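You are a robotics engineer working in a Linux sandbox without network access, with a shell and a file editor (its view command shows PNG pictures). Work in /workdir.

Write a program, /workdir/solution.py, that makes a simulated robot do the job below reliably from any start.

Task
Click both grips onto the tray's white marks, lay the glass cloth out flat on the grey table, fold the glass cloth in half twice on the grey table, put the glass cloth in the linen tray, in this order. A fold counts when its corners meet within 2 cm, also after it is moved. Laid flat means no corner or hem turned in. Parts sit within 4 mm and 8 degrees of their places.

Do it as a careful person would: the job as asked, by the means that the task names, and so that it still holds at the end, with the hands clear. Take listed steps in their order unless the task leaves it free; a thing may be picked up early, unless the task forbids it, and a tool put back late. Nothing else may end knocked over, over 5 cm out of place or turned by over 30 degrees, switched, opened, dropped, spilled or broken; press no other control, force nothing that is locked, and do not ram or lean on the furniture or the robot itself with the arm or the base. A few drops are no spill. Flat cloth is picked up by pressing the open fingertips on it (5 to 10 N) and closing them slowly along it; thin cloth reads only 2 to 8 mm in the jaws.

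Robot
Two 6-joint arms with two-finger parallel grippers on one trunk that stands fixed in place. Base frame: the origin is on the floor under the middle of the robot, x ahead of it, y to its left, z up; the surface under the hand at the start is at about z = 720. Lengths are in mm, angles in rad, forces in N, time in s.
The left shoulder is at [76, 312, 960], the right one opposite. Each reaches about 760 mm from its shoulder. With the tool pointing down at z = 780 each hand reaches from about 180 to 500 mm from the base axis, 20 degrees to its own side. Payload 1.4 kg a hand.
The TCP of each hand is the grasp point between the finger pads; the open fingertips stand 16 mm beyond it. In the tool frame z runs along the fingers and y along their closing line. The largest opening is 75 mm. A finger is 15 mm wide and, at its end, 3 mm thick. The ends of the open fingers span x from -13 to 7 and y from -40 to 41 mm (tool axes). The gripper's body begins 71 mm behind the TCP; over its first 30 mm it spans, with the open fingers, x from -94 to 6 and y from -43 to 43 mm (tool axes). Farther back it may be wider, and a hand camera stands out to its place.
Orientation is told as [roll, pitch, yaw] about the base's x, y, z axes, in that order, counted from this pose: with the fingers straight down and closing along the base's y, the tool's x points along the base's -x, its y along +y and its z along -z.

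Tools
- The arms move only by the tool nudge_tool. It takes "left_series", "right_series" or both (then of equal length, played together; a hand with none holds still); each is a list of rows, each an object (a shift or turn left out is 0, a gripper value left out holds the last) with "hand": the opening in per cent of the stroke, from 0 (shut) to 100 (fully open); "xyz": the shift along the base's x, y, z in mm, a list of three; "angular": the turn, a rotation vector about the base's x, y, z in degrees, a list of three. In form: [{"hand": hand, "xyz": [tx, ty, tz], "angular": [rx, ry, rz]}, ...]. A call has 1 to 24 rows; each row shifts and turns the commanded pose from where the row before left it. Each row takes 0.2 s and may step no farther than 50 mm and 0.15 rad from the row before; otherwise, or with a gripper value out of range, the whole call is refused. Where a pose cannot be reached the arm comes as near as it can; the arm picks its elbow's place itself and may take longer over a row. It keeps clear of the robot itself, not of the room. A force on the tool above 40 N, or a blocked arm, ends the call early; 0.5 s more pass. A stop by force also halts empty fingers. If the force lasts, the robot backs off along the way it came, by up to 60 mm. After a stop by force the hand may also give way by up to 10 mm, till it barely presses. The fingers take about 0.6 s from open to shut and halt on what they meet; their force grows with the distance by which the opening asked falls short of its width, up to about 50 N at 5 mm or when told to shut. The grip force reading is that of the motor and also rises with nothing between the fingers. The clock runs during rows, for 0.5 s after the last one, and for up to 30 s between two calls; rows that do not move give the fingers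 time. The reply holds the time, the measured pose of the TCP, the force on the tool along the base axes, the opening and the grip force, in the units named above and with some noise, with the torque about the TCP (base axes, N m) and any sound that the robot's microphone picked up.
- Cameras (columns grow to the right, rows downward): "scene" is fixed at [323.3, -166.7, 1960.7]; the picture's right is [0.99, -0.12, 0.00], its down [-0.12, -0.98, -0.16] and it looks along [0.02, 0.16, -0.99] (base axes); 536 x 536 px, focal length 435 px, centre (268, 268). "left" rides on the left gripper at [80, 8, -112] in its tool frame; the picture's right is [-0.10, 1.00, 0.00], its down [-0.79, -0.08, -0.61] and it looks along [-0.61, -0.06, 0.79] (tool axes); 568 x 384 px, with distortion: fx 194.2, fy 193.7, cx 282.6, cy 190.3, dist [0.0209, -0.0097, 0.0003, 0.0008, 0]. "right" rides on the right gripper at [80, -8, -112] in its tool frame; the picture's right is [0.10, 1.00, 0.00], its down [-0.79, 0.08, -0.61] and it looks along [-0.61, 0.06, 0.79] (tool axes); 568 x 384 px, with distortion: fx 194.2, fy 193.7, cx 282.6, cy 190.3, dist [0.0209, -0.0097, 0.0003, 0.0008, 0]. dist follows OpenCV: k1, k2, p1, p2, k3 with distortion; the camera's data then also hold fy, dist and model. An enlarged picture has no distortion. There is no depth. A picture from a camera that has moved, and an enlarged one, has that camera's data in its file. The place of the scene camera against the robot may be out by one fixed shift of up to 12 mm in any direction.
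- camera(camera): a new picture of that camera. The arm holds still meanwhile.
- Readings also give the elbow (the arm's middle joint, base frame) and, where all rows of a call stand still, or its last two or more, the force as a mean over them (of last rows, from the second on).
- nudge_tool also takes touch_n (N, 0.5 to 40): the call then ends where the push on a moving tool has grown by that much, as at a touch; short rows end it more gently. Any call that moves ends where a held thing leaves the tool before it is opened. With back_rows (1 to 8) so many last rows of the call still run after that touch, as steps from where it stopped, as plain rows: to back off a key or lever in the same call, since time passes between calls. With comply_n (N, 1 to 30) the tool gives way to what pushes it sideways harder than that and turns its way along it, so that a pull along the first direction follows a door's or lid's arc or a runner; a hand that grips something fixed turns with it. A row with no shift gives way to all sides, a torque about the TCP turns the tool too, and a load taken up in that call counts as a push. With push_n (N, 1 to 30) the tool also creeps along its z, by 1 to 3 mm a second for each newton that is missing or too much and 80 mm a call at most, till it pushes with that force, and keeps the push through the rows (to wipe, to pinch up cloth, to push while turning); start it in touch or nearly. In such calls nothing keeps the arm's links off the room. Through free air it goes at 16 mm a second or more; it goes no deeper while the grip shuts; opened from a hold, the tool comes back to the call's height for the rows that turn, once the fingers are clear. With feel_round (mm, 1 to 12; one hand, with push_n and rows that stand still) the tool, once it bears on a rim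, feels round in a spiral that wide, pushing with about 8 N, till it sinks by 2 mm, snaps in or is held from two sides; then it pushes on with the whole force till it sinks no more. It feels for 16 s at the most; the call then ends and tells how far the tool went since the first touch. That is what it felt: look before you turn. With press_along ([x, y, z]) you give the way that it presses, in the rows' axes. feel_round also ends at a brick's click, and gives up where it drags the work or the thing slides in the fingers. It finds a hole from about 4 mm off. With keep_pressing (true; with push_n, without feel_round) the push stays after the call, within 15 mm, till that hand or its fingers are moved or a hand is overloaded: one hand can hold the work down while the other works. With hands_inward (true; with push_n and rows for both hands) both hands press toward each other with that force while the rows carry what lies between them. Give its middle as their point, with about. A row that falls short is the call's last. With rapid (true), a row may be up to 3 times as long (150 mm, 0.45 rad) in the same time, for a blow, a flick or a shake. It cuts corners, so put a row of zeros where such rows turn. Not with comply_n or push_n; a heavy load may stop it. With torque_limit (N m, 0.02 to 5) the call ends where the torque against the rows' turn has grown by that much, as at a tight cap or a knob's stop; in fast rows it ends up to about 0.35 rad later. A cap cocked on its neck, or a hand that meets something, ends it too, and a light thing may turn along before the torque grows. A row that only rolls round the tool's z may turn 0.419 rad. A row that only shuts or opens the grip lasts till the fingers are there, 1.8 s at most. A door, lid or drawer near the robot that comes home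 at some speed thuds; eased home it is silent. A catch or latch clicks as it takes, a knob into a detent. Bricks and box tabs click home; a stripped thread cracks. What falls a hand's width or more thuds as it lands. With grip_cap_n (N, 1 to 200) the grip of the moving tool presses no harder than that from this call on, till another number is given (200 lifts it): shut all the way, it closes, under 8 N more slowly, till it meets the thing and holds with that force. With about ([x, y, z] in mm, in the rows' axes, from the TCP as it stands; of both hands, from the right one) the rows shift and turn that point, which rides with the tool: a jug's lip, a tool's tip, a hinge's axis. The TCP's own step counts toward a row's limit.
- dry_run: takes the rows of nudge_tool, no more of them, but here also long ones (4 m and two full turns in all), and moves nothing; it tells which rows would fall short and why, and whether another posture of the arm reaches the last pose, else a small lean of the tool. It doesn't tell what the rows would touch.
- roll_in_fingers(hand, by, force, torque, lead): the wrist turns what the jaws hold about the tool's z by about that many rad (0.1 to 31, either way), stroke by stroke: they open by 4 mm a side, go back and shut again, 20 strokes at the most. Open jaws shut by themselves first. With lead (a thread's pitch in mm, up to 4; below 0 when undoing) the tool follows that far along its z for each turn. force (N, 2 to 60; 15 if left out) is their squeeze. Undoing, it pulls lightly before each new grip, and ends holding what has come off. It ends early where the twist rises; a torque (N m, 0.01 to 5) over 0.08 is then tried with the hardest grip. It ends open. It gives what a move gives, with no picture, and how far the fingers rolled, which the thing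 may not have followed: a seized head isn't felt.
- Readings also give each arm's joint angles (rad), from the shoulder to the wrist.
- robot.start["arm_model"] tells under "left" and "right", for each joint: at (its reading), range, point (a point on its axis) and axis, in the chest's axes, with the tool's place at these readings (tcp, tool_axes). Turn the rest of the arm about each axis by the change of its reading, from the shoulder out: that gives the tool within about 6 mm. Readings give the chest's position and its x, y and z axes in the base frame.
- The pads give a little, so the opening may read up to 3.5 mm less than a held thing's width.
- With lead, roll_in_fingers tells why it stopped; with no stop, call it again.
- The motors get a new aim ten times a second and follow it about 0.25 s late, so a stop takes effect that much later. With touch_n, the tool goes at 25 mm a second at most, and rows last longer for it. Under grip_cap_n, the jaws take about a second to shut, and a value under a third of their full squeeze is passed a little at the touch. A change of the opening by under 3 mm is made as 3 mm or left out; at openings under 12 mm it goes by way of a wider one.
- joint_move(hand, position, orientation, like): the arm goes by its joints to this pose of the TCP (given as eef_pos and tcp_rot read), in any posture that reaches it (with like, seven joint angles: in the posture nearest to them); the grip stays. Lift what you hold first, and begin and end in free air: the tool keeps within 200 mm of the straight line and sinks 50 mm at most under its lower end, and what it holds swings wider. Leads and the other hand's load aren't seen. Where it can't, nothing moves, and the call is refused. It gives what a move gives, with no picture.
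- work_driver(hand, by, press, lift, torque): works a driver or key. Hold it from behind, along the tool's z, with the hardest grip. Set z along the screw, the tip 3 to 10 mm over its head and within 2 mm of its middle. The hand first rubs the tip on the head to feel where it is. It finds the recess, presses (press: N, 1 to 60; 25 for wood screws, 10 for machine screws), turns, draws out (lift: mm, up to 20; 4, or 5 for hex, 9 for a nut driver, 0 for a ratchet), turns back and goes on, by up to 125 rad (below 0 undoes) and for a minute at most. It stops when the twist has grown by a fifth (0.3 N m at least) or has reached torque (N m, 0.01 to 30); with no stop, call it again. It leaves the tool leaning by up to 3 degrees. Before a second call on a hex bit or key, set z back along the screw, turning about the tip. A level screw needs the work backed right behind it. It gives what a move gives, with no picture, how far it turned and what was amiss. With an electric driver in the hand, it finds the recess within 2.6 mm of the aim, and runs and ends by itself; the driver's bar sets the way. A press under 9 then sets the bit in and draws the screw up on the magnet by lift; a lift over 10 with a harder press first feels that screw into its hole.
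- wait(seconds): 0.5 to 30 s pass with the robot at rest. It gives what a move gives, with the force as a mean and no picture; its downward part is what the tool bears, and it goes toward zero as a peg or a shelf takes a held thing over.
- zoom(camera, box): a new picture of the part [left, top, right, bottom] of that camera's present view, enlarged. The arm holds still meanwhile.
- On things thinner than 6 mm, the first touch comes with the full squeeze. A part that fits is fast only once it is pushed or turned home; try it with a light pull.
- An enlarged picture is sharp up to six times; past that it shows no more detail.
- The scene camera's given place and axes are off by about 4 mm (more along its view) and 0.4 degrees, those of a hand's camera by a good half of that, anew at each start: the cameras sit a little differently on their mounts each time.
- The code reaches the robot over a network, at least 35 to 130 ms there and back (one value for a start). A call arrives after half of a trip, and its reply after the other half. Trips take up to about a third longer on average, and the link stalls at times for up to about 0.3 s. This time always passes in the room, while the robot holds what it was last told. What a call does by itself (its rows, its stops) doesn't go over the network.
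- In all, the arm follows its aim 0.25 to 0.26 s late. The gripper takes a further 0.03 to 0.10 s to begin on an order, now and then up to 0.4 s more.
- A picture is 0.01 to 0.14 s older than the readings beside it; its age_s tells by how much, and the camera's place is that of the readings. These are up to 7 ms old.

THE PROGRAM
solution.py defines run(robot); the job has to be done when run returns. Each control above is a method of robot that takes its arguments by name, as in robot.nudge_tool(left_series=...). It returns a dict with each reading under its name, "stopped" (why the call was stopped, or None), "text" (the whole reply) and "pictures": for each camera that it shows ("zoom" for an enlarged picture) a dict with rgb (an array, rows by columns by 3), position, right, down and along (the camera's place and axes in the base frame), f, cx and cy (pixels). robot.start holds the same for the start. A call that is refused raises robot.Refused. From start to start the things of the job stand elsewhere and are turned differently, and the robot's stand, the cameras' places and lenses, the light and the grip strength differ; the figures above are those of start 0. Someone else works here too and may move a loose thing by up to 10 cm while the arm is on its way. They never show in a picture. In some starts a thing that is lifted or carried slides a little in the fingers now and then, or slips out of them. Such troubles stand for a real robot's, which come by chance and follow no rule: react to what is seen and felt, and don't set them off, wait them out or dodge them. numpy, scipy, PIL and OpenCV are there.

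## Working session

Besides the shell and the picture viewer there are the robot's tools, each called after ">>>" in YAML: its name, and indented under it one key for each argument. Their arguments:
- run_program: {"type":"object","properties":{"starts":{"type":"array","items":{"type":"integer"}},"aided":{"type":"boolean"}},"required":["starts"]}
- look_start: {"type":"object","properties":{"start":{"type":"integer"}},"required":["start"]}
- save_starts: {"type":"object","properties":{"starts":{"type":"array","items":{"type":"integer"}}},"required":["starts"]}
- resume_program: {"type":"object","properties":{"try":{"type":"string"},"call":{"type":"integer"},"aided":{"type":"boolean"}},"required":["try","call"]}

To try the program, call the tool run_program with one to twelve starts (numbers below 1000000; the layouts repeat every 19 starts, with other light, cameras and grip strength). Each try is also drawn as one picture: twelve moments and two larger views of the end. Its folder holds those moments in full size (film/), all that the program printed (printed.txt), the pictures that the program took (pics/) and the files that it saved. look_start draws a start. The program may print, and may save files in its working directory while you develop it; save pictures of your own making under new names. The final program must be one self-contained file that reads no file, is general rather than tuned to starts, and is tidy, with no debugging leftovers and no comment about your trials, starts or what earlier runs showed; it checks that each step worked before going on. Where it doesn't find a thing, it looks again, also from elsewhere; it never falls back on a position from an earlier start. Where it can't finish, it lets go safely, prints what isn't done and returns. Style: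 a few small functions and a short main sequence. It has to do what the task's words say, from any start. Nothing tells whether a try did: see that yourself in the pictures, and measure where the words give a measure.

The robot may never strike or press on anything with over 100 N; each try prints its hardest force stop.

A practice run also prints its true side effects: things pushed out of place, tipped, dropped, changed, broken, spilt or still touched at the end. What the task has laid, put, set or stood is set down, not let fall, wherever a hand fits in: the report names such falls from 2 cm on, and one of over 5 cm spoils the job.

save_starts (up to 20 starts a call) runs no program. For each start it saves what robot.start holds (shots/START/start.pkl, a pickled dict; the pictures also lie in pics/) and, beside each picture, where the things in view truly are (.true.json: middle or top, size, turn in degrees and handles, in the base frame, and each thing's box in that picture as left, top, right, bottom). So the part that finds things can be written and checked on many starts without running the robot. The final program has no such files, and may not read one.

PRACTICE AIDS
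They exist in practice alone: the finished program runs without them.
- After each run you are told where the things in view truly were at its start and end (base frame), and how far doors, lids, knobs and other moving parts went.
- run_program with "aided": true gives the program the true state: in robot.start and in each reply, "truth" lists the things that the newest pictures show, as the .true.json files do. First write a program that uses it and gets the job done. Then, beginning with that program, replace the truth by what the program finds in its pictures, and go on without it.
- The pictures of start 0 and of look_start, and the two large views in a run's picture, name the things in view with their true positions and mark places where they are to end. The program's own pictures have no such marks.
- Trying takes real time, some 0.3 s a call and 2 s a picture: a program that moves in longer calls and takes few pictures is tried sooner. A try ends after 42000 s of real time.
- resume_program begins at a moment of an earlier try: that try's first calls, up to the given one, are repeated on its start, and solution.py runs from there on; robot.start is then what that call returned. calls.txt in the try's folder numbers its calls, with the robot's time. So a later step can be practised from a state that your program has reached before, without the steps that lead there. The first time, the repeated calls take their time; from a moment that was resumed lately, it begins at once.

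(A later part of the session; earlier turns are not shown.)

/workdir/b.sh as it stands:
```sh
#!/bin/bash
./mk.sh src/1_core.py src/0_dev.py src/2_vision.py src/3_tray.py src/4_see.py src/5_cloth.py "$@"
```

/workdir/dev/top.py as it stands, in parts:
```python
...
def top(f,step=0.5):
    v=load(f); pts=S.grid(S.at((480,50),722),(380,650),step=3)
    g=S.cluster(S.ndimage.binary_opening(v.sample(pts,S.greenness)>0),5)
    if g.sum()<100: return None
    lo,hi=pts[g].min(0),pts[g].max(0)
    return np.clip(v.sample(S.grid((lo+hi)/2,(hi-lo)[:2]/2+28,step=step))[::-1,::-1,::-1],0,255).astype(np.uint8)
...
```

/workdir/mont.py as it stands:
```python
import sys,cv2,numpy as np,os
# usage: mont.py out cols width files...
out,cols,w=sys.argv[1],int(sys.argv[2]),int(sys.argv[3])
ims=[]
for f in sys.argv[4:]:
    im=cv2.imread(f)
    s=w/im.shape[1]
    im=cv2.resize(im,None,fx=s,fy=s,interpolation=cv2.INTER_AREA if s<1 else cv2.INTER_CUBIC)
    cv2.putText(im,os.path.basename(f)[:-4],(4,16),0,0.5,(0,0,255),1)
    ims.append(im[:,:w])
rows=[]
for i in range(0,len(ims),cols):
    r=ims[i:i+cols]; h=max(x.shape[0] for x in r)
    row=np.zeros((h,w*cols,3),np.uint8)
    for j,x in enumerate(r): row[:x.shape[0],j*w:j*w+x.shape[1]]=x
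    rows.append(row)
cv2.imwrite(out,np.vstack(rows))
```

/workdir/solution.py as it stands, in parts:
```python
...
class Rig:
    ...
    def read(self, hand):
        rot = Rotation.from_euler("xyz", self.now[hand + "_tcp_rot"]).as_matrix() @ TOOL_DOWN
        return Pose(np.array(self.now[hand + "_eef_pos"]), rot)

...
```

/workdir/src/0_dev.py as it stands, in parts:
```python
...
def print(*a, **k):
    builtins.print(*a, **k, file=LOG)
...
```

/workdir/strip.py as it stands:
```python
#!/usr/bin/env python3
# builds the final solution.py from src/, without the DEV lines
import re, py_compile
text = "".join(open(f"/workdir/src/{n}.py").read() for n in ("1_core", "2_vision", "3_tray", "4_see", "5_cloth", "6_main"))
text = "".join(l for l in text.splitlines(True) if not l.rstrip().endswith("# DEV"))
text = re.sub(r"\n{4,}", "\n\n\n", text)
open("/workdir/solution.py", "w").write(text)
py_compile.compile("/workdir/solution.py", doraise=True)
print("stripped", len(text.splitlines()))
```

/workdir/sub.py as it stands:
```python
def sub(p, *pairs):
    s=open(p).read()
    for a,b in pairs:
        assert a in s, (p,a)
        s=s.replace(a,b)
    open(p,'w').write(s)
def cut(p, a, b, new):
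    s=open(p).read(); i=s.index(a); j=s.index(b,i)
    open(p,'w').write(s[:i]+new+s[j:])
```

```bash
cd /workdir && sed -n 860,1275p solution.py
```

```text
    """The cloth as a camera shows it, with the middle, the sides and the bearing of a rectangle round its green."""

    def __init__(self, look):
        points = grid(at((480, -20), CLOTH_LEVEL), (330, 600), step=3)
        green = cluster(ndimage.binary_opening(look(points[110, 200], 600).sample(points, greenness) > 0), 5)
        if green.sum() < 500:
            raise Trouble("the cloth is not in sight")
        low, high = points[green].min(0), points[green].max(0)
        middle, half = (low + high) / 2, (high - low)[:2] / 2 + 45
        self.view, self.points = look(middle, half.max()), grid(middle, half)
        green = cluster(ndimage.binary_opening(self.view.sample(self.points, greenness) > 0, iterations=2), 14)
        centre, self.size, line = rectangle_round(self.points[green])
        self.centre, self.line = at(centre, CLOTH_LEVEL), wrap(line - 90, 180)

    def measures(self, size, within):
        return (np.abs(self.size - size) < within).all()

    def point(self, ahead, left):
        """A point of the rectangle, told from -1 to 1 across it and along it."""
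        return self.centre + ahead * self.size[1] / 2 * heading(self.line) + left * self.size[0] / 2 * heading(self.line + 90)

    def outline(self, view):
        return green_outline(self.view, self.points)

    def corners(self, bearings):
        found = find_corners(self.view, self.centre, norm(self.size) / 2 + 50, bearings)
        return found


def near_pair(look):
    """The corners of the white hem for both hands, where the cloth lies beyond that hem."""
    hemmed = [corner for corner in Cloth(look).corners(range(-48, 49, 6)) if corner.hemmed]
    for first, second in product(hemmed, hemmed):
        if first.score > 0.75 and first.hand != second.hand and (first.place - second.place)[1] * side_of(first.hand) > 150:
            return {first.hand: first, second.hand: second}
    raise Trouble("no two corners lie open")


# ---------------------------------------------------------------- taking hold of the cloth

TOUCH = TABLE + TIP  # the TCP's height when the fingertips stand on the table
PINCH = 42.0  # the opening with which the pinch of a hem begins
MIDDLE_PINCH = 48.0  # and that of the middle line
INSET = (30.0, 9.0)  # from a corner to its pinch: along the long edge, and inward
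NEAR_EDGE = 285.0  # where the spread cloth is to begin, clear of the trunk


def sight_tray(rig, tray):
    """Learn both arms' errors from the tray, in postures like those for the cloth."""
    for hand in HANDS:
        for across, z, degrees, lean in ((-190, 880, 40, 25), (-170, 830, 15, 30)):
            place = tray.point(-110, across, z)
            rig.travel({hand: holding(rig, hand, np.r_[max(place[0], 335), place[1:]], facing(degrees, lean))})
            rig.sight_fingers(hand)
            rig.locate(hand, tray.outline, yellowness)
        park(rig, [hand])


def leaning(rig, hand, place, degrees, leans=(20, 27, 34, 41, 47, 10, 0, -10, -20, -28)):
    """The tool at a place with the first lean that reaches it."""
    for lean in leans:
        pose = Pose(place, facing(degrees, lean))
        if rig.reaches(hand, pose) and rig.reaches(hand, pose, 12 * UP) and rig.reaches(hand, raised(pose, 90)):
            return pose
    raise Trouble("a place on the cloth is out of reach")


def tilted(rot, way, degrees):
    """A tool's orientation with the wrist tipped along a level way."""
    return turn(np.radians(degrees) * np.cross(UP, way)) @ rot


def holding(rig, hand, place, rot, way=heading(180)):
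    """The pose at a place, tilted along a way or leant as little as the reach needs."""
    for tilt, lean in sorted(product(range(-42, 46, 7), range(-25, 46, 5)), key=lambda change: 2 * change[0] ** 2 + change[1] ** 2):
        pose = Pose(place, tilted(rot, way, tilt) @ turn([0.0, -np.radians(lean), 0.0]))
        if rig.reaches(hand, pose):
            return pose
    raise Trouble("a place for the cloth is out of reach")


def through(*stages):
    return {h: [stage[h] for stage in stages] for h in stages[0]}


def approach(rig, cloth, goals, opening):
    """Come over a cloth that lies level, and match the hands' pictures to it."""
    rig.jaws(list(goals), opening)
    rig.travel({h: holding(rig, h, goal.pos + 120 * UP, goal.rot) for h, goal in goals.items()})
    for hand in goals:
        rig.locate(hand, cloth.outline, greenness)
    rig.move({h: raised(goal, 50) for h, goal in goals.items()})
    for hand in goals:
        rig.locate(hand, cloth.outline, greenness)


def bear_down(rig, goals, force, fingers=2):
    """Press the open fingertips down till they have found the table's height, and with two fingers its slope; gives their poses."""
    rig.settle({h: raised(goal, 8) for h, goal in goals.items()})
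    rig.move({h: raised(goal, 1) for h, goal in goals.items()}, step=8)
    for _ in range(4):
        with suppress(Trouble):
            rig.press(goals, force)
        misses = [rig.rests_at(h, goal, fingers) for h, goal in goals.items()]
        goals = {h: Pose(at(rig.pose(h).pos, goal.pos[2]), goal.rot) for h, goal in goals.items()}
        if all((fingers < 2 or abs(slope) < 0.008) and abs(height) < 2 for height, slope in misses):
            break
    return goals


def pinch(rig, goals, force=10, fingers=2):
    """Press the open fingertips on the cloth, gather a pleat, take it with the weight off and lift it a little; gives where."""
    goals = bear_down(rig, goals, 12, fingers)
    narrow = max(max(rig.width(h) for h in goals) - 32, 13)
    for _ in range(6):
        with suppress(Trouble):  # a call may end as the cloth shifts under the fingers
            rig.press(goals, force)
            rig.jaws(list(goals), *np.arange(max(rig.width(h) for h in goals) - 7, narrow + 3, -7), narrow)
            break
    with suppress(Trouble):
        rig.move({h: raised(goal, 1.5) for h, goal in goals.items()}, step=8)
    for _ in range(3):
        with suppress(Trouble):
            rig.jaws(list(goals), 0)
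            break
    with suppress(Trouble):
        rig.move({h: raised(goal, 22) for h, goal in goals.items()}, step=15)
    return goals


def check_hold(rig, hands, layers=1):
    if not all(1.8 * layers - 0.9 < rig.width(h) < 8 for h in hands):
        raise Trouble("the fingers do not hold the cloth")


def smooth_out(rig, goals, outward):
    """Set pinched hems down, and open the fingers on them so that the outer ones iron the pleats flat."""
    rig.settle({h: raised(goal, 8) for h, goal in goals.items()}, within=2, tries=2)
    rig.move({h: raised(goal, 1) for h, goal in goals.items()}, step=8)
    rig.press(goals, 5)
    openings = np.linspace(14, PINCH, 4)
    paths = {h: [Pose(goal.pos + opening / 2 * outward[h], goal.rot) for opening in openings] for h, goal in goals.items()}
    rig.move(paths, load=5 * UP, openings=openings)
    lift_off(rig, goals)


def set_down(rig):
    """Draw what the hands still hold of the cloth down onto the table, and let go of it."""
    poses = {h: rig.pose(h) for h in HANDS if 1 < rig.width(h) < 8 and rig.pose(h).pos[2] > TOUCH + 45}
    if poses:
        with suppress(Trouble):
            rig.move({h: holding(rig, h, at((LANE, pose.pos[1]), TOUCH + 20), facing(bearing(pose.rot[:, 1]) - 90, 10))
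                      for h, pose in poses.items()}, step=20)
    let_go(rig, HANDS)


# ---------------------------------------------------------------- spreading

def outward_of(corner):
    return side_of(corner.hand) * heading(corner.inward + 90)


def corner_pose(rig, hand, corner, inset=INSET):
    return leaning(rig, hand, at(corner.place - inset[0] * outward_of(corner) + inset[1] * heading(corner.inward), TOUCH), corner.inward)


def close_look(rig, hand, corner, within):
    """Find a corner again in the hand's picture."""
    view, bearings = rig.glance(hand), corner.inward + np.arange(-15, 16, 3)
    seen = find_corners(view, corner.place, within + 45, bearings, step=0.5 if within < 30 else 1.0, doubt=0.08)
    seen = [other for other in seen if other[3:] == corner[3:] and norm(other.place - corner.place) < within]
    if not seen:
        raise Trouble("the corner is no longer there")
    return seen[0]


def touch_corner(rig, hand, corner):
    """Stand the fingertips on a corner, which also tells the table's height there; gives the corner as the hand saw it."""
    rig.jaws([hand], 24)
    rig.travel({hand: raised(corner_pose(rig, hand, corner), 90)})
    rig.move({hand: raised(corner_pose(rig, hand, corner), 55)})
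    corner = close_look(rig, hand, corner, 45)
    bear_down(rig, {hand: corner_pose(rig, hand, corner, (23, 13))}, 8)
    return corner


def take_corner(rig, hand, corner):
    """Pinch up the hem next to a corner, with the outer finger just on its edge."""
    corner = touch_corner(rig, hand, corner)
    lift_off(rig, [hand])
    for roll in (0.0, 1.0, -1.0, 0.0):
        rig.jaws([hand], 62)
        rig.move({hand: raised(corner_pose(rig, hand, corner), 55)})
        with suppress(Trouble):
            corner = close_look(rig, hand, corner, 30)
        rig.settle({hand: raised(corner_pose(rig, hand, corner), 8)}, within=1.5)
        with suppress(Trouble):
            corner = close_look(rig, hand, corner, 15)
        rig.jaws([hand], PINCH)
        goal = corner_pose(rig, hand, corner, (29 + 3 * (hand == "right"), 9))
        goals = pinch(rig, {hand: Pose(goal.pos, tilted(goal.rot, outward_of(corner), roll))}, fingers=1 if roll else 2)
        if 1.2 < rig.width(hand) < 3.3:
            return goals[hand]
        if rig.width(hand) > 1.2:
            smooth_out(rig, goals, {hand: outward_of(corner)})
    raise Trouble("a corner would not be pinched")


def draw_out(rig, hand, corner, target):
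    """Slide a corner to another place under the open fingertips, and turn it square to the robot."""
    touch_corner(rig, hand, corner)
    rig.move({hand: leaning(rig, hand, at(target, TOUCH), 0)}, step=12, load=7 * UP)
    lift_off(rig, [hand])
    park(rig, [hand])


def tighten(rig, stage, span, most):
    """Draw the hands apart till the cloth holds them back; gives the span that keeps it just taut."""
    for span in np.arange(span + 12, most, 12):
        rig.move(stage(span), step=10)
        reached = (rig.pose("left").pos - rig.pose("right").pos)[1]
        if span - reached > 14:
            break
    return reached + 5


def hang_and_lay(rig, corners, middle):
    """Lift the cloth by two corners till it hangs free, and draw it down over the table."""
    first = take_corner(rig, "right", corners["right"])
    rig.move({"right": Pose(first.pos - 20 * outward_of(corners["right"]) + 15 * UP, first.rot)}, step=15)
    take_corner(rig, "left", corners["left"])

    def both(x, height, lean, span, splay=0.0):
        rots = {h: tilted(facing(0, lean), heading(-90 * side_of(h)), splay) for h in HANDS}
        return {h: Pose(np.array([x, middle + side_of(h) * span / 2 - TIP * rot[1, 2], TOUCH + height]), rot) for h, rot in rots.items()}

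    def furthest(xs, height, lean):
        return next((x for x in xs if all(rig.reaches(h, pose) for h, pose in both(x, height, lean, span).items())), xs[-1])

    span = LONG - 2 * INSET[0] - PINCH - 20
    far, end = furthest(range(720, 400, -10), SHORT, 82) - 8, furthest(range(int(NEAR_EDGE), 400, 5), 0, 0) + INSET[1]
    rig.move(through(both(430, 170, 45, span - 15), both(540, SHORT, 68, span), both(far, SHORT, 82, span)), step=25)
    span = tighten(rig, lambda span: both(far, SHORT, 82, span), span, LONG - 20)
    rig.move(through(both(far, SHORT - 35, 80, span), both(end + 110, 100, 30, span, 12), both(end + 30, 28, 5, span, 25)), step=20)
    # With the fingers splayed, the corners' tips land pointing outward.
    rig.move(through(both(end + 2, 5, 0, span, 25), both(end + 2, 6, 0, span)), step=10)
    smooth_out(rig, both(end + 2, 0, 0, span - 14, -3), {h: side_of(h) * heading(90) for h in HANDS})
    park(rig)


def spread_further(rig, middle):
    """Take one step toward a flat cloth."""
    corners = search(rig, near_pair)
    left = corners["left"]
    if norm(left.place - corners["right"].place) < 300:
        target = left.place + 130 * heading(left.inward + 135)
        draw_out(rig, "right", left, (max(target[0], 350), target[1]))
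    else:
        hang_and_lay(rig, corners, middle)


def flat_corner(rig, cloth, hand, place, inward):
    """A list with the corner that lies open near a place, if any; a hand looks for one that the scene camera does not show."""
    def shown(view):
        seen = find_corners(view, place, 80, inward + np.arange(-15, 16, 5), step=1.0)
        return [corner.place for corner in seen if corner.score > 0.72 and norm(corner.place - place) < 40][:1]

    if found := shown(cloth.view):
        return found
    rig.travel({hand: holding(rig, hand, at(place + 113 * heading(inward), TOUCH + 90), facing(cloth.line - 90 * side_of(hand), 10))})
    with suppress(Trouble):
        found = shown(rig.locate(hand, cloth.outline, greenness))
    park(rig, [hand])
    return found


def flat_ends(rig, cloth, pleat):
    """The middles of both ends, if all four corners lie open with edges of full length between them; the near one may lack a pleat."""
    if not cloth.measures(FLAT, (16, 120)):  # furniture may hide the far part from the scene camera
        return None
    near = [found for h in HANDS for found in flat_corner(rig, cloth, h, cloth.point(-1, side_of(h)), cloth.line)]
    if len(near) < 2:
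        return None
    line = bearing(near[0] - near[1]) - 90
    far = [found for h, place in zip(HANDS, near) for found in flat_corner(rig, cloth, h, place + SHORT * heading(line), line + 180)]
    ring = np.array(near + far[::-1])
    if len(far) < 2 or (norm(ring - np.roll(ring, -1, 0), axis=1) < np.array([LONG, SHORT] * 2) - (pleat, 22, 22, 22)).any():
        return None
    return dict(zip(HANDS, np.mean([near, far], axis=0)))


# ---------------------------------------------------------------- folding

def end_near(rig, guess, degrees):
    """The middle of the cloth's end that lies near a place, looking along the cloth toward it."""
    points = grid(at(guess, CLOTH_LEVEL), (50, 110), degrees)
    green = rig.look(guess, 120).sample(points, greenness) > 0
    across = green[:10].mean(0) > 0.8
    if across.sum() < 40:
        raise Trouble("the cloth's end is not in sight")
    last = len(green) - 1 - green[::-1, across].argmax(0)
    return points[int(np.median(last)), 110]


def end_of(rig, cloth, hand):
    return end_near(rig, cloth.point(0, side_of(hand)), cloth.line + 90 * side_of(hand))


def stripe_border(view, place, line, reach=20, level=CLOTH_LEVEL - 1):
    """The point near a place where, going along a bearing, the green gives way to a stripe."""
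    points = grid(at(place, level), (reach, 6), line, 0.25)
    green = (view.sample(points, greenness) > 0).mean(1) > 0.5
    ends = np.nonzero(green[:-1] & ~green[1:])[0]
    if not len(ends):
        raise Trouble("a stripe is not in sight")
    return points[ends[0], 24]


def holds_middle(rig, hand, line):
    """Whether the next stripes show a pinch to be a small pleat right on the middle line."""
    view, place = rig.glance(hand), rig.pose(hand).pos
    far, near = (stripe_border(view, place + 55 * heading(way), way, 35) for way in (line, line + 180))
    return abs((far + near - 2 * place) @ heading(line) - STRIPE) < 10 and norm(far - near) > 106


def take_middle(rig, hand, goal, line):
    """Pinch up the long middle line at one of its ends."""
    level = goal.rot
    for roll in (0.0, -1.0, 1.0, -2.0):
        rig.jaws([hand], MIDDLE_PINCH)
        rig.settle({hand: raised(goal, 9)})
        goal = Pose(at(stripe_border(rig.glance(hand), goal.pos, line), TOUCH), tilted(level, heading(line), roll))
        held = pinch(rig, {hand: goal}, force=14, fingers=1)
        if 1.2 < rig.width(hand) < 3.3 and holds_middle(rig, hand, line):
            return held[hand]
        smooth_out(rig, held, {hand: np.zeros(3)})
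    raise Trouble("the cloth's middle would not be pinched")


def first_fold(rig, cloth, ends, middle):
    """Lift the long middle line till both halves hang together, and draw them down away from the robot."""
    line = bearing(ends["left"] - ends["right"]) - 90
    ends = {h: end_near(rig, end + STRIPE / 2 * heading(line), line + 90 * side_of(h)) for h, end in ends.items()}
    places = {h: at(end - 14 * side_of(h) * heading(line + 90), TOUCH) for h, end in ends.items()}
    goals = {h: leaning(rig, h, place, line - 90 * side_of(h), (10, 0, 20)) for h, place in places.items()}
    approach(rig, cloth, goals, MIDDLE_PINCH)
    goals = {h: take_middle(rig, h, goal, line) for h, goal in goals.items()}
    span, end = norm(goals["left"].pos - goals["right"].pos) + 12, 500

    def both(x, height, tilt=0):
        hanging = height > 100  # both ends are swept back and the left one lands first, or its corner would be run over
        places = {h: np.array([x, middle + side_of(h) * span / 2, TOUCH + height - 7 * side_of(h) * hanging]) for h in HANDS}
        return {h: holding(rig, h, places[h], tilted(facing(side_of(h) * (20 * hanging - 90), 10), heading(0), tilt)) for h in HANDS}

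    rig.move(through(both(460, 185), both(end - 238, 175)), step=20)
    check_hold(rig, HANDS)
    wipe = ((238, 175), (232, 166), (155, 138), (125, 137))  # with the wrists tipped ahead, the table wipes the hanging corners together
    rig.move(through(*(both(end - short, height, 25) for short, height in wipe)), step=15)
    rig.move(through(both(end - 85, 108, 25), both(end - 42, 62, 15), both(end - 10, 18), both(end, 9)), step=15)
    rig.move(through(*(both(end + opening / 2, 8) for opening in (16, 32, 48))), openings=(16, 32, 48))
    rig.move(through(both(end + 24, 9), both(end + 22, 55)), step=15)
    park(rig)


def shift_to_stripe(rig, goals, line):
    """Stand the right fingertips on the strip; gives the shift that brings them just onto its middle stripe."""
    bear_down(rig, goals, 12)
    border = stripe_border(rig.glance("right"), rig.pose("right").pos, line, level=CLOTH_LEVEL)
    lift_off(rig, ["right"])
    return ((border - goals["right"].pos) @ heading(line) + 2) * heading(line)


def second_fold(rig, cloth, tray):
    """Sweep up both layers of the strip's right end, and roll it over onto the left one."""
    start, way = at(end_of(rig, cloth, "right"), TOUCH), heading(cloth.line + 90)

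    def over(forward, height, tilt=0.0):
        return {"right": holding(rig, "right", start + forward * way + height * UP, tilted(facing(cloth.line, 15), -way, tilt), -way)}

    approach(rig, cloth, over(15.5, 1, 2.4), 52)
    start += shift_to_stripe(rig, over(15.5, 1, 2.4), cloth.line)
    pinch(rig, over(15.5, 1, 2.4))
    check_hold(rig, ["right"], layers=2)
    end = end_of(rig, cloth, "left")
    view = rig.look(end, 120)
    rig.move(through(over(70, 70), over(160, 140), over(LONG / 2, 175)), step=20)
    lay_on_end(rig, tray, view, end, cloth.line)
    park(rig, ["right"])


def lay_on_end(rig, tray, view, end, line):
    """Lay the hem in the right hand on the strip's other end, steering by how that hand sees what a scene picture showed."""
    way, upright, outline = heading(line + 90), facing(line, 15), green_outline(view, grid(end, (110, 55)))
    place = at(stripe_border(view, end - 39 * way, line, 35), TOUCH) + STRIPE / 2 * heading(line)
    rot = holding(rig, "right", place + 22 * way + 50 * UP, upright, -way).rot
    place -= 37 * at((rot - upright)[:, 2], 0)  # the hem hangs the way that the fingers point

    def over(forward, height):
        return {"right": Pose(place + forward * way + height * UP, rot)}

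    def sight_end():
        with suppress(Trouble):
            rig.locate("right", lambda _: outline, greenness, least=140)

    rig.move(through(over(-114, 125), over(-64, 80)), step=15)
    rig.calibration = rig.calibration.loosened("right", Calibration.SWUNG)
    with suppress(Trouble):
        rig.locate("right", tray.outline, yellowness)
    sight_end()
    rig.settle(over(-40, 57), within=2, tries=2)
    sight_end()
    for tries_left in (2, 1, 0):
        rig.settle(over(-17, 57), within=2, tries=2)
        rig.settle(over(0, 14), within=2, tries=1)
        sight_end()
        if abs((rig.pose("right").pos - place) @ heading(line)) < 3.5 or not tries_left:
```

```bash
cd /workdir && grep -n "def corners" -A5 src/4_see.py && python3 - <<'E'
import re
t=open('src/4_see.py').read()
t,n=re.subn(r"        found = (find_corners\(self\.view.*)\n(?:.*# DEV\n)*        return found\n",r"        return \1\n",t)
print(n); open('src/4_see.py','w').write(t)
from sub import sub
sub('strip.py',('open("/workdir/solution.py", "w")','text = re.sub(r"\\n+(?=# -----)", "\\n\\n\\n", text)\nopen("/workdir/solution.py", "w")'))
E
./strip.py && python3 dev/unused.py && grep -n "DEV\|truth\|open(" solution.py; sed -n '/the job$/,$p' solution.py; cp solution.py final_v2.py
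```

```text
101:    def corners(self, bearings):
102-        found = find_corners(self.view, self.centre, norm(self.size) / 2 + 50, bearings)
103-        print("   corners", [(round(float(k.score), 2), k.place[:2].astype(int).tolist(), int(k.inward), k.hand, k.hemmed) for k in found])  # DEV
104-        return found
105-
106-
1
stripped 1497
local outline {'view'}
undefined set()
long []
# ---------------------------------------------------------------- the job

UNFOLDED, FOLDED_ONCE, FOLDED_TWICE, SMOOTHED = range(4)
STUCK = ("it does not lie flat", "the first fold failed", "the second fold failed", "it is folded, but still on the table")


def make_room(rig):
    """Slide the tray away along the table's left edge; gives that edge's y."""
    tray = search(rig, find_tray)
    edge = search(rig, left_edge, tray)
    sight_tray(rig, tray)
    bring_tray(rig, Tray(np.array([LANE + 276, min(edge - 132, 372)]), 0.0, ()))
    return edge


def fold_and_stow(rig):
    """Look at the cloth and take the step that its shape calls for, till it lies folded in the tray."""
    edge, stage, unrolled = make_room(rig), UNFOLDED, 0
    for count in range(18):
        try:
            tray, cloth = search(rig, find_tray), search(rig, Cloth)
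            middle = min(-45, tray.right_edge() - 290)
            if tray.level_under(cloth.centre) == FLOOR:
                break
            if stage == SMOOTHED and cloth.measures(PACKET, 60):
                stow_further(rig, cloth, tray, edge)
            elif stage == FOLDED_TWICE and cloth.measures(PACKET, 30):
                if rolled_back(cloth) > 48 and unrolled < 4:
                    unrolled += 1
                    unroll(rig, cloth)
                else:
                    stage = SMOOTHED
                    uncurl(rig, cloth)
            elif stage != UNFOLDED and cloth.measures(STRIP, 18):
                stage = FOLDED_TWICE
                second_fold(rig, cloth, tray)
            elif ends := flat_ends(rig, cloth, pleat=12 if count < 5 else 22):
                stage = FOLDED_ONCE
                first_fold(rig, cloth, ends, middle)
            else:
                stage = UNFOLDED
                spread_further(rig, middle)
        except Trouble as trouble:
            print(f"Looking again: {trouble}.")
            set_down(rig)
    else:
        raise Trouble(STUCK[stage])
    if not cloth.measures(PACKET, 24):
        raise Trouble("it is in the tray, but its folds have slipped")


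def attempt(rig, what, step, *args):
    """Give what a step gives, or True; where it fails, let go and say what is not done."""
    try:
        return step(rig, *args) or True
    except Exception as trouble:
        print(f"Not done: {what} ({trouble}).")
        with suppress(Trouble):
            set_down(rig)
        return False


def run(robot):
    rig = Rig(robot)
    with suppress(Trouble):
        park(rig)
    if home := attempt(rig, "any part of the job", search, find_tray):
        if attempt(rig, "clicking on both grips, and all work on the cloth", fit_grips):
            attempt(rig, "folding the cloth and putting it in the tray", fold_and_stow)
        attempt(rig, "putting the tray back in its place", bring_tray, home, 18)
```

>>> run_program:
  starts: [524,525,526,527,528,529,530,531,532,533,534,535]

```text
start 524: the program ran to its end; ended at 544 s after 481 calls; force stops 0; side effects: none; picture: runs/199_start524/film.png
truly, at the start (base frame, mm): linen tray middle [392.0, 298.0, 740.0], turned -86.0 degrees; tray grip middle [341.0, 314.0, 736.0], turned -86.0 degrees; tray grip middle [443.0, 281.0, 736.0], turned -86.0 degrees; glass cloth middle [439.0, -218.0, 738.0], its own corners [[384.0, -104.0, 721.0], [526.0, -128.0, 721.0], [432.0, -250.0, 743.0], [275.0, -310.0, 722.0]], 30% lying open; grey table top [547.0, -11.0, 720.0], turned -90.0 degrees; linen tray top [392.0, 298.0, 725.0], turned 4.0 degrees
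truly, at the end (base frame, mm): linen tray middle [403.0, 304.0, 740.0], turned -84.0 degrees; tray grip middle [241.0, 288.0, 759.0], turned -84.0 degrees; tray grip middle [566.0, 321.0, 759.0], turned -84.0 degrees; glass cloth middle [424.0, 301.0, 728.0], its own corners [[539.0, 389.0, 728.0], [535.0, 385.0, 726.0], [529.0, 391.0, 736.0], [539.0, 390.0, 729.0]], 26% lying open; grey table top [547.0, -11.0, 720.0], turned -90.0 degrees; linen tray top [403.0, 304.0, 725.0], turned 6.0 degrees

start 525: the program ran to its end; ended at 572 s after 478 calls; force stops 0; side effects: none; picture: runs/199_start525/film.png
truly, at the start (base frame, mm): linen tray middle [499.0, 259.0, 740.0], turned -95.0 degrees; tray grip middle [451.0, 283.0, 736.0], turned -95.0 degrees; tray grip middle [547.0, 234.0, 736.0], turned -95.0 degrees; glass cloth middle [539.0, -268.0, 738.0], its own corners [[484.0, -154.0, 721.0], [626.0, -178.0, 721.0], [532.0, -300.0, 743.0], [375.0, -360.0, 722.0]], 30% lying open; grey table top [647.0, -61.0, 720.0], turned -90.0 degrees; linen tray top [499.0, 259.0, 725.0], turned -5.0 degrees
truly, at the end (base frame, mm): linen tray middle [507.0, 265.0, 740.0], turned -92.0 degrees; tray grip middle [344.0, 271.0, 759.0], turned -92.0 degrees; tray grip middle [670.0, 259.0, 759.0], turned -92.0 degrees; glass cloth middle [528.0, 259.0, 728.0], its own corners [[649.0, 339.0, 728.0], [646.0, 331.0, 726.0], [646.0, 333.0, 731.0], [651.0, 336.0, 728.0]], 27% lying open; grey table top [647.0, -61.0, 720.0], turned -90.0 degrees; linen tray top [507.0, 265.0, 725.0], turned -2.0 degrees

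start 526: the program ran to its end; ended at 548 s after 488 calls; force stops 0; side effects: none; picture: runs/199_start526/film.png
truly, at the start (base frame, mm): linen tray middle [394.0, 358.0, 740.0], turned -94.0 degrees; tray grip middle [346.0, 382.0, 736.0], turned -94.0 degrees; tray grip middle [443.0, 335.0, 736.0], turned -94.0 degrees; glass cloth middle [439.0, -168.0, 738.0], its own corners [[384.0, -54.0, 721.0], [526.0, -78.0, 721.0], [432.0, -200.0, 743.0], [275.0, -260.0, 722.0]], 30% lying open; grey table top [547.0, 39.0, 720.0], turned -90.0 degrees; linen tray top [394.0, 358.0, 725.0], turned -4.0 degrees
truly, at the end (base frame, mm): linen tray middle [399.0, 368.0, 740.0], turned -94.0 degrees; tray grip middle [237.0, 380.0, 759.0], turned -94.0 degrees; tray grip middle [562.0, 357.0, 759.0], turned -94.0 degrees; glass cloth middle [421.0, 364.0, 728.0], its own corners [[552.0, 432.0, 726.0], [533.0, 430.0, 726.0], [551.0, 430.0, 729.0], [554.0, 430.0, 727.0]], 26% lying open; grey table top [547.0, 39.0, 720.0], turned -90.0 degrees; linen tray top [399.0, 368.0, 725.0], turned -4.0 degrees

start 527: the program ran to its end; ended at 497 s after 433 calls; force stops 0; side effects: none; picture: runs/199_start527/film.png
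truly, at the start (base frame, mm): linen tray middle [449.0, 234.0, 740.0], turned -84.0 degrees; tray grip middle [398.0, 249.0, 736.0], turned -84.0 degrees; tray grip middle [501.0, 220.0, 736.0], turned -84.0 degrees; glass cloth middle [489.0, -268.0, 738.0], its own corners [[434.0, -154.0, 721.0], [576.0, -178.0, 721.0], [482.0, -300.0, 743.0], [325.0, -360.0, 722.0]], 30% lying open; grey table top [597.0, -61.0, 720.0], turned -90.0 degrees; linen tray top [449.0, 234.0, 725.0], turned 6.0 degrees
truly, at the end (base frame, mm): linen tray middle [461.0, 241.0, 740.0], turned -82.0 degrees; tray grip middle [300.0, 220.0, 759.0], turned -83.0 degrees; tray grip middle [623.0, 263.0, 759.0], turned -82.0 degrees; glass cloth middle [478.0, 235.0, 728.0], its own corners [[589.0, 328.0, 727.0], [586.0, 320.0, 726.0], [585.0, 328.0, 730.0], [587.0, 330.0, 728.0]], 26% lying open; grey table top [597.0, -61.0, 720.0], turned -90.0 degrees; linen tray top [461.0, 241.0, 725.0], turned 8.0 degrees

start 528: the program ran to its end; ended at 468 s after 414 calls; force stops 0; side effects: none; picture: runs/199_start528/film.png
truly, at the start (base frame, mm): linen tray middle [442.0, 255.0, 740.0], turned -89.0 degrees; tray grip middle [392.0, 273.0, 736.0], turned -89.0 degrees; tray grip middle [493.0, 236.0, 736.0], turned -89.0 degrees; glass cloth middle [489.0, -268.0, 738.0], its own corners [[434.0, -154.0, 721.0], [576.0, -178.0, 721.0], [482.0, -300.0, 743.0], [325.0, -360.0, 722.0]], 30% lying open; grey table top [597.0, -61.0, 720.0], turned -90.0 degrees; linen tray top [442.0, 255.0, 725.0], turned 1.0 degrees
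truly, at the end (base frame, mm): linen tray middle [446.0, 261.0, 740.0], turned -87.0 degrees; tray grip middle [284.0, 252.0, 759.0], turned -87.0 degrees; tray grip middle [609.0, 270.0, 759.0], turned -87.0 degrees; glass cloth middle [455.0, 253.0, 728.0], its own corners [[570.0, 344.0, 727.0], [568.0, 338.0, 726.0], [564.0, 338.0, 736.0], [570.0, 339.0, 729.0]], 26% lying open; grey table top [597.0, -61.0, 720.0], turned -90.0 degrees; linen tray top [446.0, 261.0, 725.0], turned 3.0 degrees

start 529: the program ran to its end; ended at 563 s after 501 calls; force stops 0; side effects: none; picture: runs/199_start529/film.png
truly, at the start (base frame, mm): linen tray middle [400.0, 364.0, 740.0], turned -94.0 degrees; tray grip middle [352.0, 388.0, 736.0], turned -94.0 degrees; tray grip middle [448.0, 340.0, 736.0], turned -94.0 degrees; glass cloth middle [439.0, -168.0, 738.0], its own corners [[384.0, -54.0, 721.0], [526.0, -78.0, 721.0], [432.0, -200.0, 743.0], [275.0, -260.0, 722.0]], 30% lying open; grey table top [547.0, 39.0, 720.0], turned -90.0 degrees; linen tray top [400.0, 364.0, 725.0], turned -4.0 degrees
truly, at the end (base frame, mm): linen tray middle [409.0, 370.0, 740.0], turned -92.0 degrees; tray grip middle [246.0, 377.0, 759.0], turned -92.0 degrees; tray grip middle [571.0, 364.0, 759.0], turned -92.0 degrees; glass cloth middle [427.0, 373.0, 728.0], its own corners [[554.0, 442.0, 727.0], [554.0, 434.0, 726.0], [550.0, 437.0, 738.0], [554.0, 438.0, 729.0]], 26% lying open; grey table top [547.0, 39.0, 720.0], turned -90.0 degrees; linen tray top [409.0, 370.0, 725.0], turned -2.0 degrees

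start 530: the program ran to its end; ended at 518 s after 466 calls; force stops 0; side effects: none; picture: runs/199_start530/film.png
truly, at the start (base frame, mm): linen tray middle [397.0, 372.0, 740.0], turned -91.0 degrees; tray grip middle [348.0, 393.0, 736.0], turned -91.0 degrees; tray grip middle [447.0, 351.0, 736.0], turned -91.0 degrees; glass cloth middle [439.0, -168.0, 738.0], its own corners [[384.0, -54.0, 721.0], [526.0, -78.0, 721.0], [432.0, -200.0, 743.0], [275.0, -260.0, 722.0]], 30% lying open; grey table top [547.0, 39.0, 720.0], turned -90.0 degrees; linen tray top [397.0, 372.0, 725.0], turned -1.0 degrees
truly, at the end (base frame, mm): linen tray middle [409.0, 385.0, 740.0], turned -87.0 degrees; tray grip middle [246.0, 376.0, 759.0], turned -87.0 degrees; tray grip middle [571.0, 393.0, 759.0], turned -87.0 degrees; glass cloth middle [438.0, 385.0, 728.0], its own corners [[558.0, 458.0, 727.0], [561.0, 453.0, 726.0], [559.0, 457.0, 735.0], [563.0, 462.0, 727.0]], 26% lying open; grey table top [547.0, 39.0, 720.0], turned -90.0 degrees; linen tray top [409.0, 385.0, 725.0], turned 3.0 degrees

start 531: the program ran to its end; ended at 542 s after 453 calls; force stops 0; side effects: none; picture: runs/199_start531/film.png
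truly, at the start (base frame, mm): linen tray middle [442.0, 273.0, 740.0], turned -90.0 degrees; tray grip middle [392.0, 293.0, 736.0], turned -90.0 degrees; tray grip middle [492.0, 253.0, 736.0], turned -90.0 degrees; glass cloth middle [489.0, -268.0, 738.0], its own corners [[434.0, -154.0, 721.0], [576.0, -178.0, 721.0], [482.0, -300.0, 743.0], [325.0, -360.0, 722.0]], 30% lying open; grey table top [597.0, -61.0, 720.0], turned -90.0 degrees; linen tray top [442.0, 273.0, 725.0], turned 0.0 degrees
truly, at the end (base frame, mm): linen tray middle [455.0, 283.0, 740.0], turned -87.0 degrees; tray grip middle [292.0, 273.0, 759.0], turned -86.0 degrees; tray grip middle [618.0, 293.0, 759.0], turned -87.0 degrees; glass cloth middle [461.0, 279.0, 728.0], its own corners [[575.0, 369.0, 728.0], [572.0, 362.0, 726.0], [574.0, 364.0, 735.0], [576.0, 366.0, 729.0]], 26% lying open; grey table top [597.0, -61.0, 720.0], turned -90.0 degrees; linen tray top [455.0, 283.0, 725.0], turned 3.0 degrees

start 532: the program ran to its end; ended at 533 s after 457 calls; force stops 0; side effects: none; picture: runs/199_start532/film.png
truly, at the start (base frame, mm): linen tray middle [442.0, 261.0, 740.0], turned -90.0 degrees; tray grip middle [393.0, 281.0, 736.0], turned -90.0 degrees; tray grip middle [492.0, 241.0, 736.0], turned -90.0 degrees; glass cloth middle [489.0, -268.0, 738.0], its own corners [[434.0, -154.0, 721.0], [576.0, -178.0, 721.0], [482.0, -300.0, 743.0], [325.0, -360.0, 722.0]], 30% lying open; grey table top [597.0, -61.0, 720.0], turned -90.0 degrees; linen tray top [442.0, 261.0, 725.0], turned 0.0 degrees
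truly, at the end (base frame, mm): linen tray middle [454.0, 266.0, 740.0], turned -89.0 degrees; tray grip middle [291.0, 263.0, 759.0], turned -89.0 degrees; tray grip middle [617.0, 268.0, 759.0], turned -89.0 degrees; glass cloth middle [466.0, 265.0, 728.0], its own corners [[583.0, 350.0, 727.0], [582.0, 340.0, 726.0], [582.0, 348.0, 730.0], [585.0, 349.0, 728.0]], 26% lying open; grey table top [597.0, -61.0, 720.0], turned -90.0 degrees; linen tray top [454.0, 266.0, 725.0], turned 1.0 degrees

start 533: the program ran to its end; ended at 511 s after 425 calls; force stops 0; side effects: none; picture: runs/199_start533/film.png
truly, at the start (base frame, mm): linen tray middle [440.0, 248.0, 740.0], turned -91.0 degrees; tray grip middle [391.0, 270.0, 736.0], turned -91.0 degrees; tray grip middle [490.0, 227.0, 736.0], turned -91.0 degrees; glass cloth middle [489.0, -268.0, 738.0], its own corners [[434.0, -154.0, 721.0], [576.0, -178.0, 721.0], [482.0, -300.0, 743.0], [325.0, -360.0, 722.0]], 30% lying open; grey table top [597.0, -61.0, 720.0], turned -90.0 degrees; linen tray top [440.0, 248.0, 725.0], turned -1.0 degrees
truly, at the end (base frame, mm): linen tray middle [453.0, 258.0, 740.0], turned -88.0 degrees; tray grip middle [290.0, 252.0, 759.0], turned -88.0 degrees; tray grip middle [616.0, 263.0, 759.0], turned -89.0 degrees; glass cloth middle [478.0, 253.0, 728.0], its own corners [[599.0, 332.0, 728.0], [596.0, 326.0, 726.0], [593.0, 331.0, 731.0], [597.0, 332.0, 729.0]], 25% lying open; grey table top [597.0, -61.0, 720.0], turned -90.0 degrees; linen tray top [453.0, 258.0, 725.0], turned 2.0 degrees

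start 534: the program ran to its end; ended at 528 s after 455 calls; force stops 0; side effects: none; picture: runs/199_start534/film.png
truly, at the start (base frame, mm): linen tray middle [405.0, 291.0, 740.0], turned -80.0 degrees; tray grip middle [352.0, 303.0, 736.0], turned -80.0 degrees; tray grip middle [457.0, 280.0, 736.0], turned -80.0 degrees; glass cloth middle [439.0, -218.0, 738.0], its own corners [[384.0, -104.0, 721.0], [526.0, -128.0, 721.0], [432.0, -250.0, 743.0], [275.0, -310.0, 722.0]], 30% lying open; grey table top [547.0, -11.0, 720.0], turned -90.0 degrees; linen tray top [405.0, 291.0, 725.0], turned 10.0 degrees
truly, at the end (base frame, mm): linen tray middle [408.0, 301.0, 740.0], turned -79.0 degrees; tray grip middle [248.0, 270.0, 759.0], turned -79.0 degrees; tray grip middle [568.0, 333.0, 759.0], turned -79.0 degrees; glass cloth middle [418.0, 297.0, 728.0], its own corners [[518.0, 403.0, 726.0], [520.0, 396.0, 726.0], [513.0, 397.0, 731.0], [518.0, 398.0, 729.0]], 27% lying open; grey table top [547.0, -11.0, 720.0], turned -90.0 degrees; linen tray top [408.0, 301.0, 725.0], turned 11.0 degrees

start 535: the program ran to its end; ended at 487 s after 418 calls; force stops 0; side effects: none; picture: runs/199_start535/film.png
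truly, at the start (base frame, mm): linen tray middle [454.0, 299.0, 740.0], turned -93.0 degrees; tray grip middle [405.0, 321.0, 736.0], turned -93.0 degrees; tray grip middle [503.0, 276.0, 736.0], turned -93.0 degrees; glass cloth middle [489.0, -218.0, 738.0], its own corners [[434.0, -104.0, 721.0], [576.0, -128.0, 721.0], [482.0, -250.0, 743.0], [325.0, -310.0, 722.0]], 30% lying open; grey table top [597.0, -11.0, 720.0], turned -90.0 degrees; linen tray top [454.0, 299.0, 725.0], turned -3.0 degrees
truly, at the end (base frame, mm): linen tray middle [462.0, 311.0, 740.0], turned -92.0 degrees; tray grip middle [299.0, 317.0, 759.0], turned -92.0 degrees; tray grip middle [625.0, 304.0, 759.0], turned -92.0 degrees; glass cloth middle [450.0, 307.0, 728.0], its own corners [[575.0, 378.0, 728.0], [572.0, 375.0, 726.0], [571.0, 373.0, 731.0], [575.0, 375.0, 729.0]], 26% lying open; grey table top [597.0, -11.0, 720.0], turned -90.0 degrees; linen tray top [462.0, 311.0, 725.0], turned -2.0 degrees
```

```bash
cd /workdir; wc -c runs/199_start*/printed.txt; cat runs/199_start*/printed.txt; cat dev/top.py; tail -75 runs/199_start526/calls.txt | cut -c1-150
```

```text
0 runs/199_start524/printed.txt
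0 runs/199_start525/printed.txt
0 runs/199_start526/printed.txt
0 runs/199_start527/printed.txt
0 runs/199_start528/printed.txt
0 runs/199_start529/printed.txt
0 runs/199_start530/printed.txt
0 runs/199_start531/printed.txt
0 runs/199_start532/printed.txt
0 runs/199_start533/printed.txt
0 runs/199_start534/printed.txt
0 runs/199_start535/printed.txt
0 total
# top.py out RUN_start nums... : rectified top views of the cloth from the program's own zoom pictures
import sys,json,glob,cv2,numpy as np
sys.path.insert(0,'/workdir')
import importlib.util
sp=importlib.util.spec_from_file_location('S','/workdir/final_v1.py'); S=importlib.util.module_from_spec(sp); sp.loader.exec_module(S)
def load(f):
    p=json.load(open(f[:-4]+'.json')); p['rgb']=cv2.imread(f)[:,:,::-1].copy(); return S.View(p)
def top(f,step=0.5):
    v=load(f); pts=S.grid(S.at((480,50),722),(380,650),step=3)
    g=S.cluster(S.ndimage.binary_opening(v.sample(pts,S.greenness)>0),5)
    if g.sum()<100: return None
    lo,hi=pts[g].min(0),pts[g].max(0)
    return np.clip(v.sample(S.grid((lo+hi)/2,(hi-lo)[:2]/2+28,step=step))[::-1,::-1,::-1],0,255).astype(np.uint8)
if __name__=='__main__':
    for n in sys.argv[2:]:
        f=glob.glob(f'/workdir/runs/{sys.argv[1]}/pics/{int(n):03d}_*.png')[0]
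        im=top(f) if 'zoom' in f else cv2.imread(f)[0:260,100:470]
        o=f'/tmp/{sys.argv[1][-3:]}_{n}.png'; cv2.imwrite(o,im); print(o)
414 448.5 s nudge_tool
415 448.5 s zoom
416 448.6 s zoom
417 449.0 s zoom
418 449.1 s zoom
419 449.1 s zoom
420 449.2 s zoom
421 450.2 s nudge_tool
422 453.4 s nudge_tool
423 453.4 s camera
424 454.7 s nudge_tool
425 454.7 s camera
426 456.0 s nudge_tool
427 456.7 s nudge_tool
428 457.5 s nudge_tool
429 458.9 s nudge_tool
430 464.2 s nudge_tool
431 465.6 s nudge_tool
432 465.7 s zoom
433 466.6 s nudge_tool
434 466.7 s zoom
435 467.7 s nudge_tool
436 469.5 s nudge_tool
437 470.4 s nudge_tool
438 472.6 s nudge_tool
439 472.7 s zoom
440 472.8 s zoom
441 473.1 s zoom
442 473.2 s zoom
443 474.4 s nudge_tool
444 476.6 s nudge_tool
445 476.7 s camera
446 478.1 s nudge_tool
447 479.1 s nudge_tool
448 479.9 s nudge_tool
449 480.6 s nudge_tool
450 481.8 s nudge_tool
451 482.6 s nudge_tool
452 484.3 s nudge_tool
453 485.5 s nudge_tool
454 491.1 s nudge_tool
455 494.2 s nudge_tool
456 499.7 s nudge_tool
457 501.4 s nudge_tool
458 509.5 s nudge_tool
459 511.6 s nudge_tool
460 514.7 s nudge_tool
461 521.1 s nudge_tool
462 521.9 s nudge_tool
463 526.5 s nudge_tool
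464 526.6 s zoom
465 526.6 s zoom
466 527.0 s zoom
467 527.1 s zoom
468 527.2 s zoom
469 527.2 s zoom
470 528.6 s nudge_tool
471 531.5 s nudge_tool
472 531.6 s camera
473 532.4 s nudge_tool
474 533.6 s nudge_tool
475 534.4 s nudge_tool
476 535.1 s nudge_tool
477 535.9 s nudge_tool
478 536.9 s nudge_tool
479 537.6 s nudge_tool
480 538.6 s nudge_tool
481 542.0 s nudge_tool
482 542.7 s nudge_tool
483 543.5 s nudge_tool
484 544.5 s nudge_tool
485 545.4 s nudge_tool
486 547.6 s nudge_tool
487 547.7 s zoom
488 547.7 s zoom
```

```bash
cd /workdir && ls runs/199_start526/pics | grep png | tail -26 | tr '\n' ' '; cat > dev/flat.py <<'E'
# flat.py RUN : last picture of the spread cloth before the first fold, per start
import sys,glob,cv2,numpy as np,json
sys.path.insert(0,'/workdir/dev')
from top import *
for d in sorted(glob.glob(f'/workdir/runs/{sys.argv[1]}_start*')):
    best=None
    fs=sorted(glob.glob(d+'/pics/*_zoom.png'))
    nums=[int(f.split('/')[-1][:3]) for f in fs]
    for f,n in zip(fs,nums):
        if not all(n-k in nums for k in (1,2,3)) or n-4 in nums: continue
        im=top(f,1.0)
        if im is not None and im.shape[1]>530 and im.shape[0]>300: best=im
    o=f'/tmp/flat{d[-3:]}.png'; cv2.imwrite(o,best); print(o)
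E
python3 mont.py m.png 4 420 $(python3 dev/flat.py 199)
```

```text
443_left.png 445_left.png 459_zoom.png 460_zoom.png 461_zoom.png 462_zoom.png 463_zoom.png 464_zoom.png 467_left.png 470_left.png 477_zoom.png 479_zoom.png 484_zoom.png 485_zoom.png 486_zoom.png 487_zoom.png 490_left.png 511_zoom.png 512_zoom.png 513_zoom.png 514_zoom.png 515_zoom.png 516_zoom.png 519_left.png 535_zoom.png 536_zoom.png 
```

View /workdir/m.png

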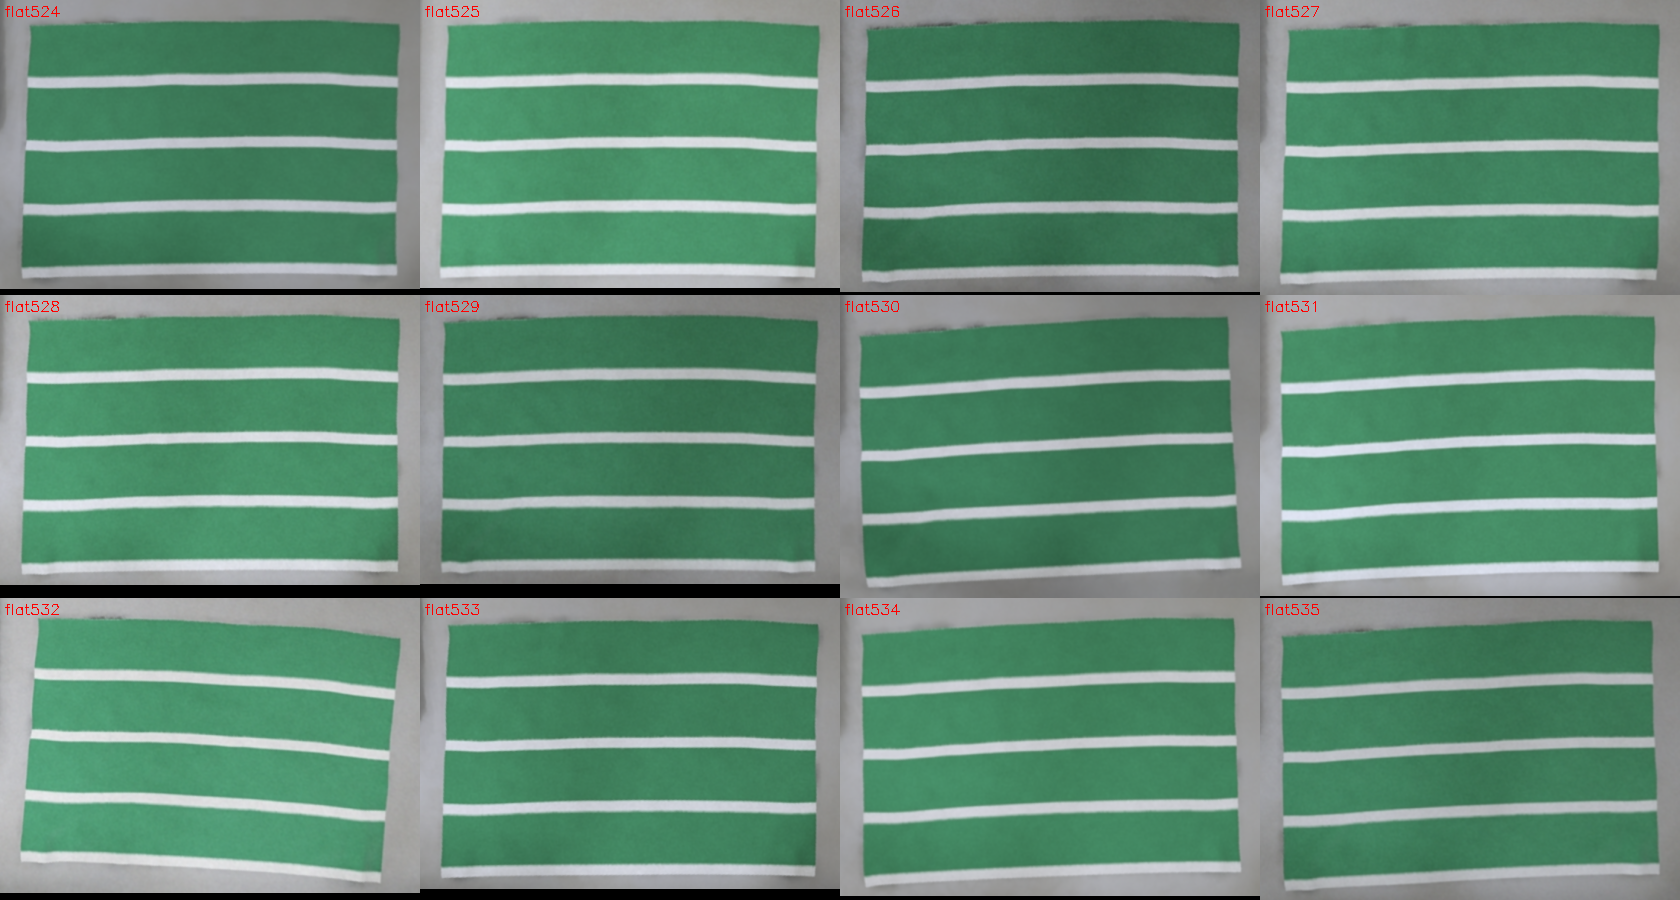

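```bash
cd /workdir && python3 mont.py m.png 4 420 $(python3 dev/top.py 199_start526 462 487 490 514) $(for s in 529 530; do n=$(ls runs/199_start$s/pics | grep png | tail -12 | cut -c1-3 | tr '\n' ' '); set -- $n; python3 dev/top.py 199_start$s $2 $3; done); cat x5.py | head -40; cat rc.py | head -30
```

```text
#!/usr/bin/env python3
# x5.py devfile TESTS RUN_startS:call ... : builds a resume program; the calibration is that of the first STATE after (or with '-' before) that call
import sys, subprocess
dev, tests, *specs = sys.argv[1:]
states = {}
for spec in specs:
    run, call = spec.split(":")
    t = next(float(l.split()[1]) for l in open(f"runs/{run}/calls.txt") if l.split()[0] == call.rstrip("-"))
    lines = [l for l in open(f"runs/{run}/log.txt") if l.startswith("STATE")]
    line = [l for l in lines if float(l.split()[1]) <= t + .3][-1] if call.endswith("-") else next((l for l in lines if float(l.split()[1]) >= t - .3), lines[-1])
    states[t] = (run, eval(line[line.index("["):line.rindex("]") + 1]))
    print(run, call, t)
open("dev/_v.py", "w").write(open("src/6_main.py").read().split("def run(")[0] + open(f"dev/{dev}.py").read() + f"\nEDGES = { {r: float([l for l in open(f'runs/{r}/log.txt') if l.startswith('   box')][-1].split()[-1]) for r, _ in states.values()} }\nSTATES = {states}\nTESTS = {tests}\n" + '''
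def run(robot):
    rig = Rig(robot)
    rig.name, state = STATES[min(STATES, key=lambda t: abs(t - rig.now["t"]))]
    restore(rig, state)
    print("RESUMED", rig.name)
    try:
        TESTS(rig)
    except (Trouble, IndexError, TypeError, StopIteration) as t:
        import traceback; print(traceback.format_exc()[-600:])
        builtins.print("FAILED", repr(t))
    dump(rig)
''')
print(subprocess.run(["./b.sh", "dev/_v.py"], capture_output=True, text=True).stdout.split("\n")[0])
#!/usr/bin/env python3
# rc.py step RUN_startS[:nth]... : resume specs for the STATE just before that step
import sys
out=[]
for spec in sys.argv[2:]:
    run,_,n=spec.partition(':'); parts=open(f'runs/{run}/log.txt').read().split('STEP '+sys.argv[1])
    t=float([l for l in parts[int(n or 0)].split('\n') if l.startswith('STATE')][-1].split()[1])
    calls=[l.split() for l in open(f'runs/{run}/calls.txt') if l.split()[0].isdigit()]
    c=[c for c in calls if float(c[1])<=t+.01 and 'nudge' in c[2]+c[3]][-1]
    out.append(f'{run}:{c[0]}')
print(' '.join(out))
```

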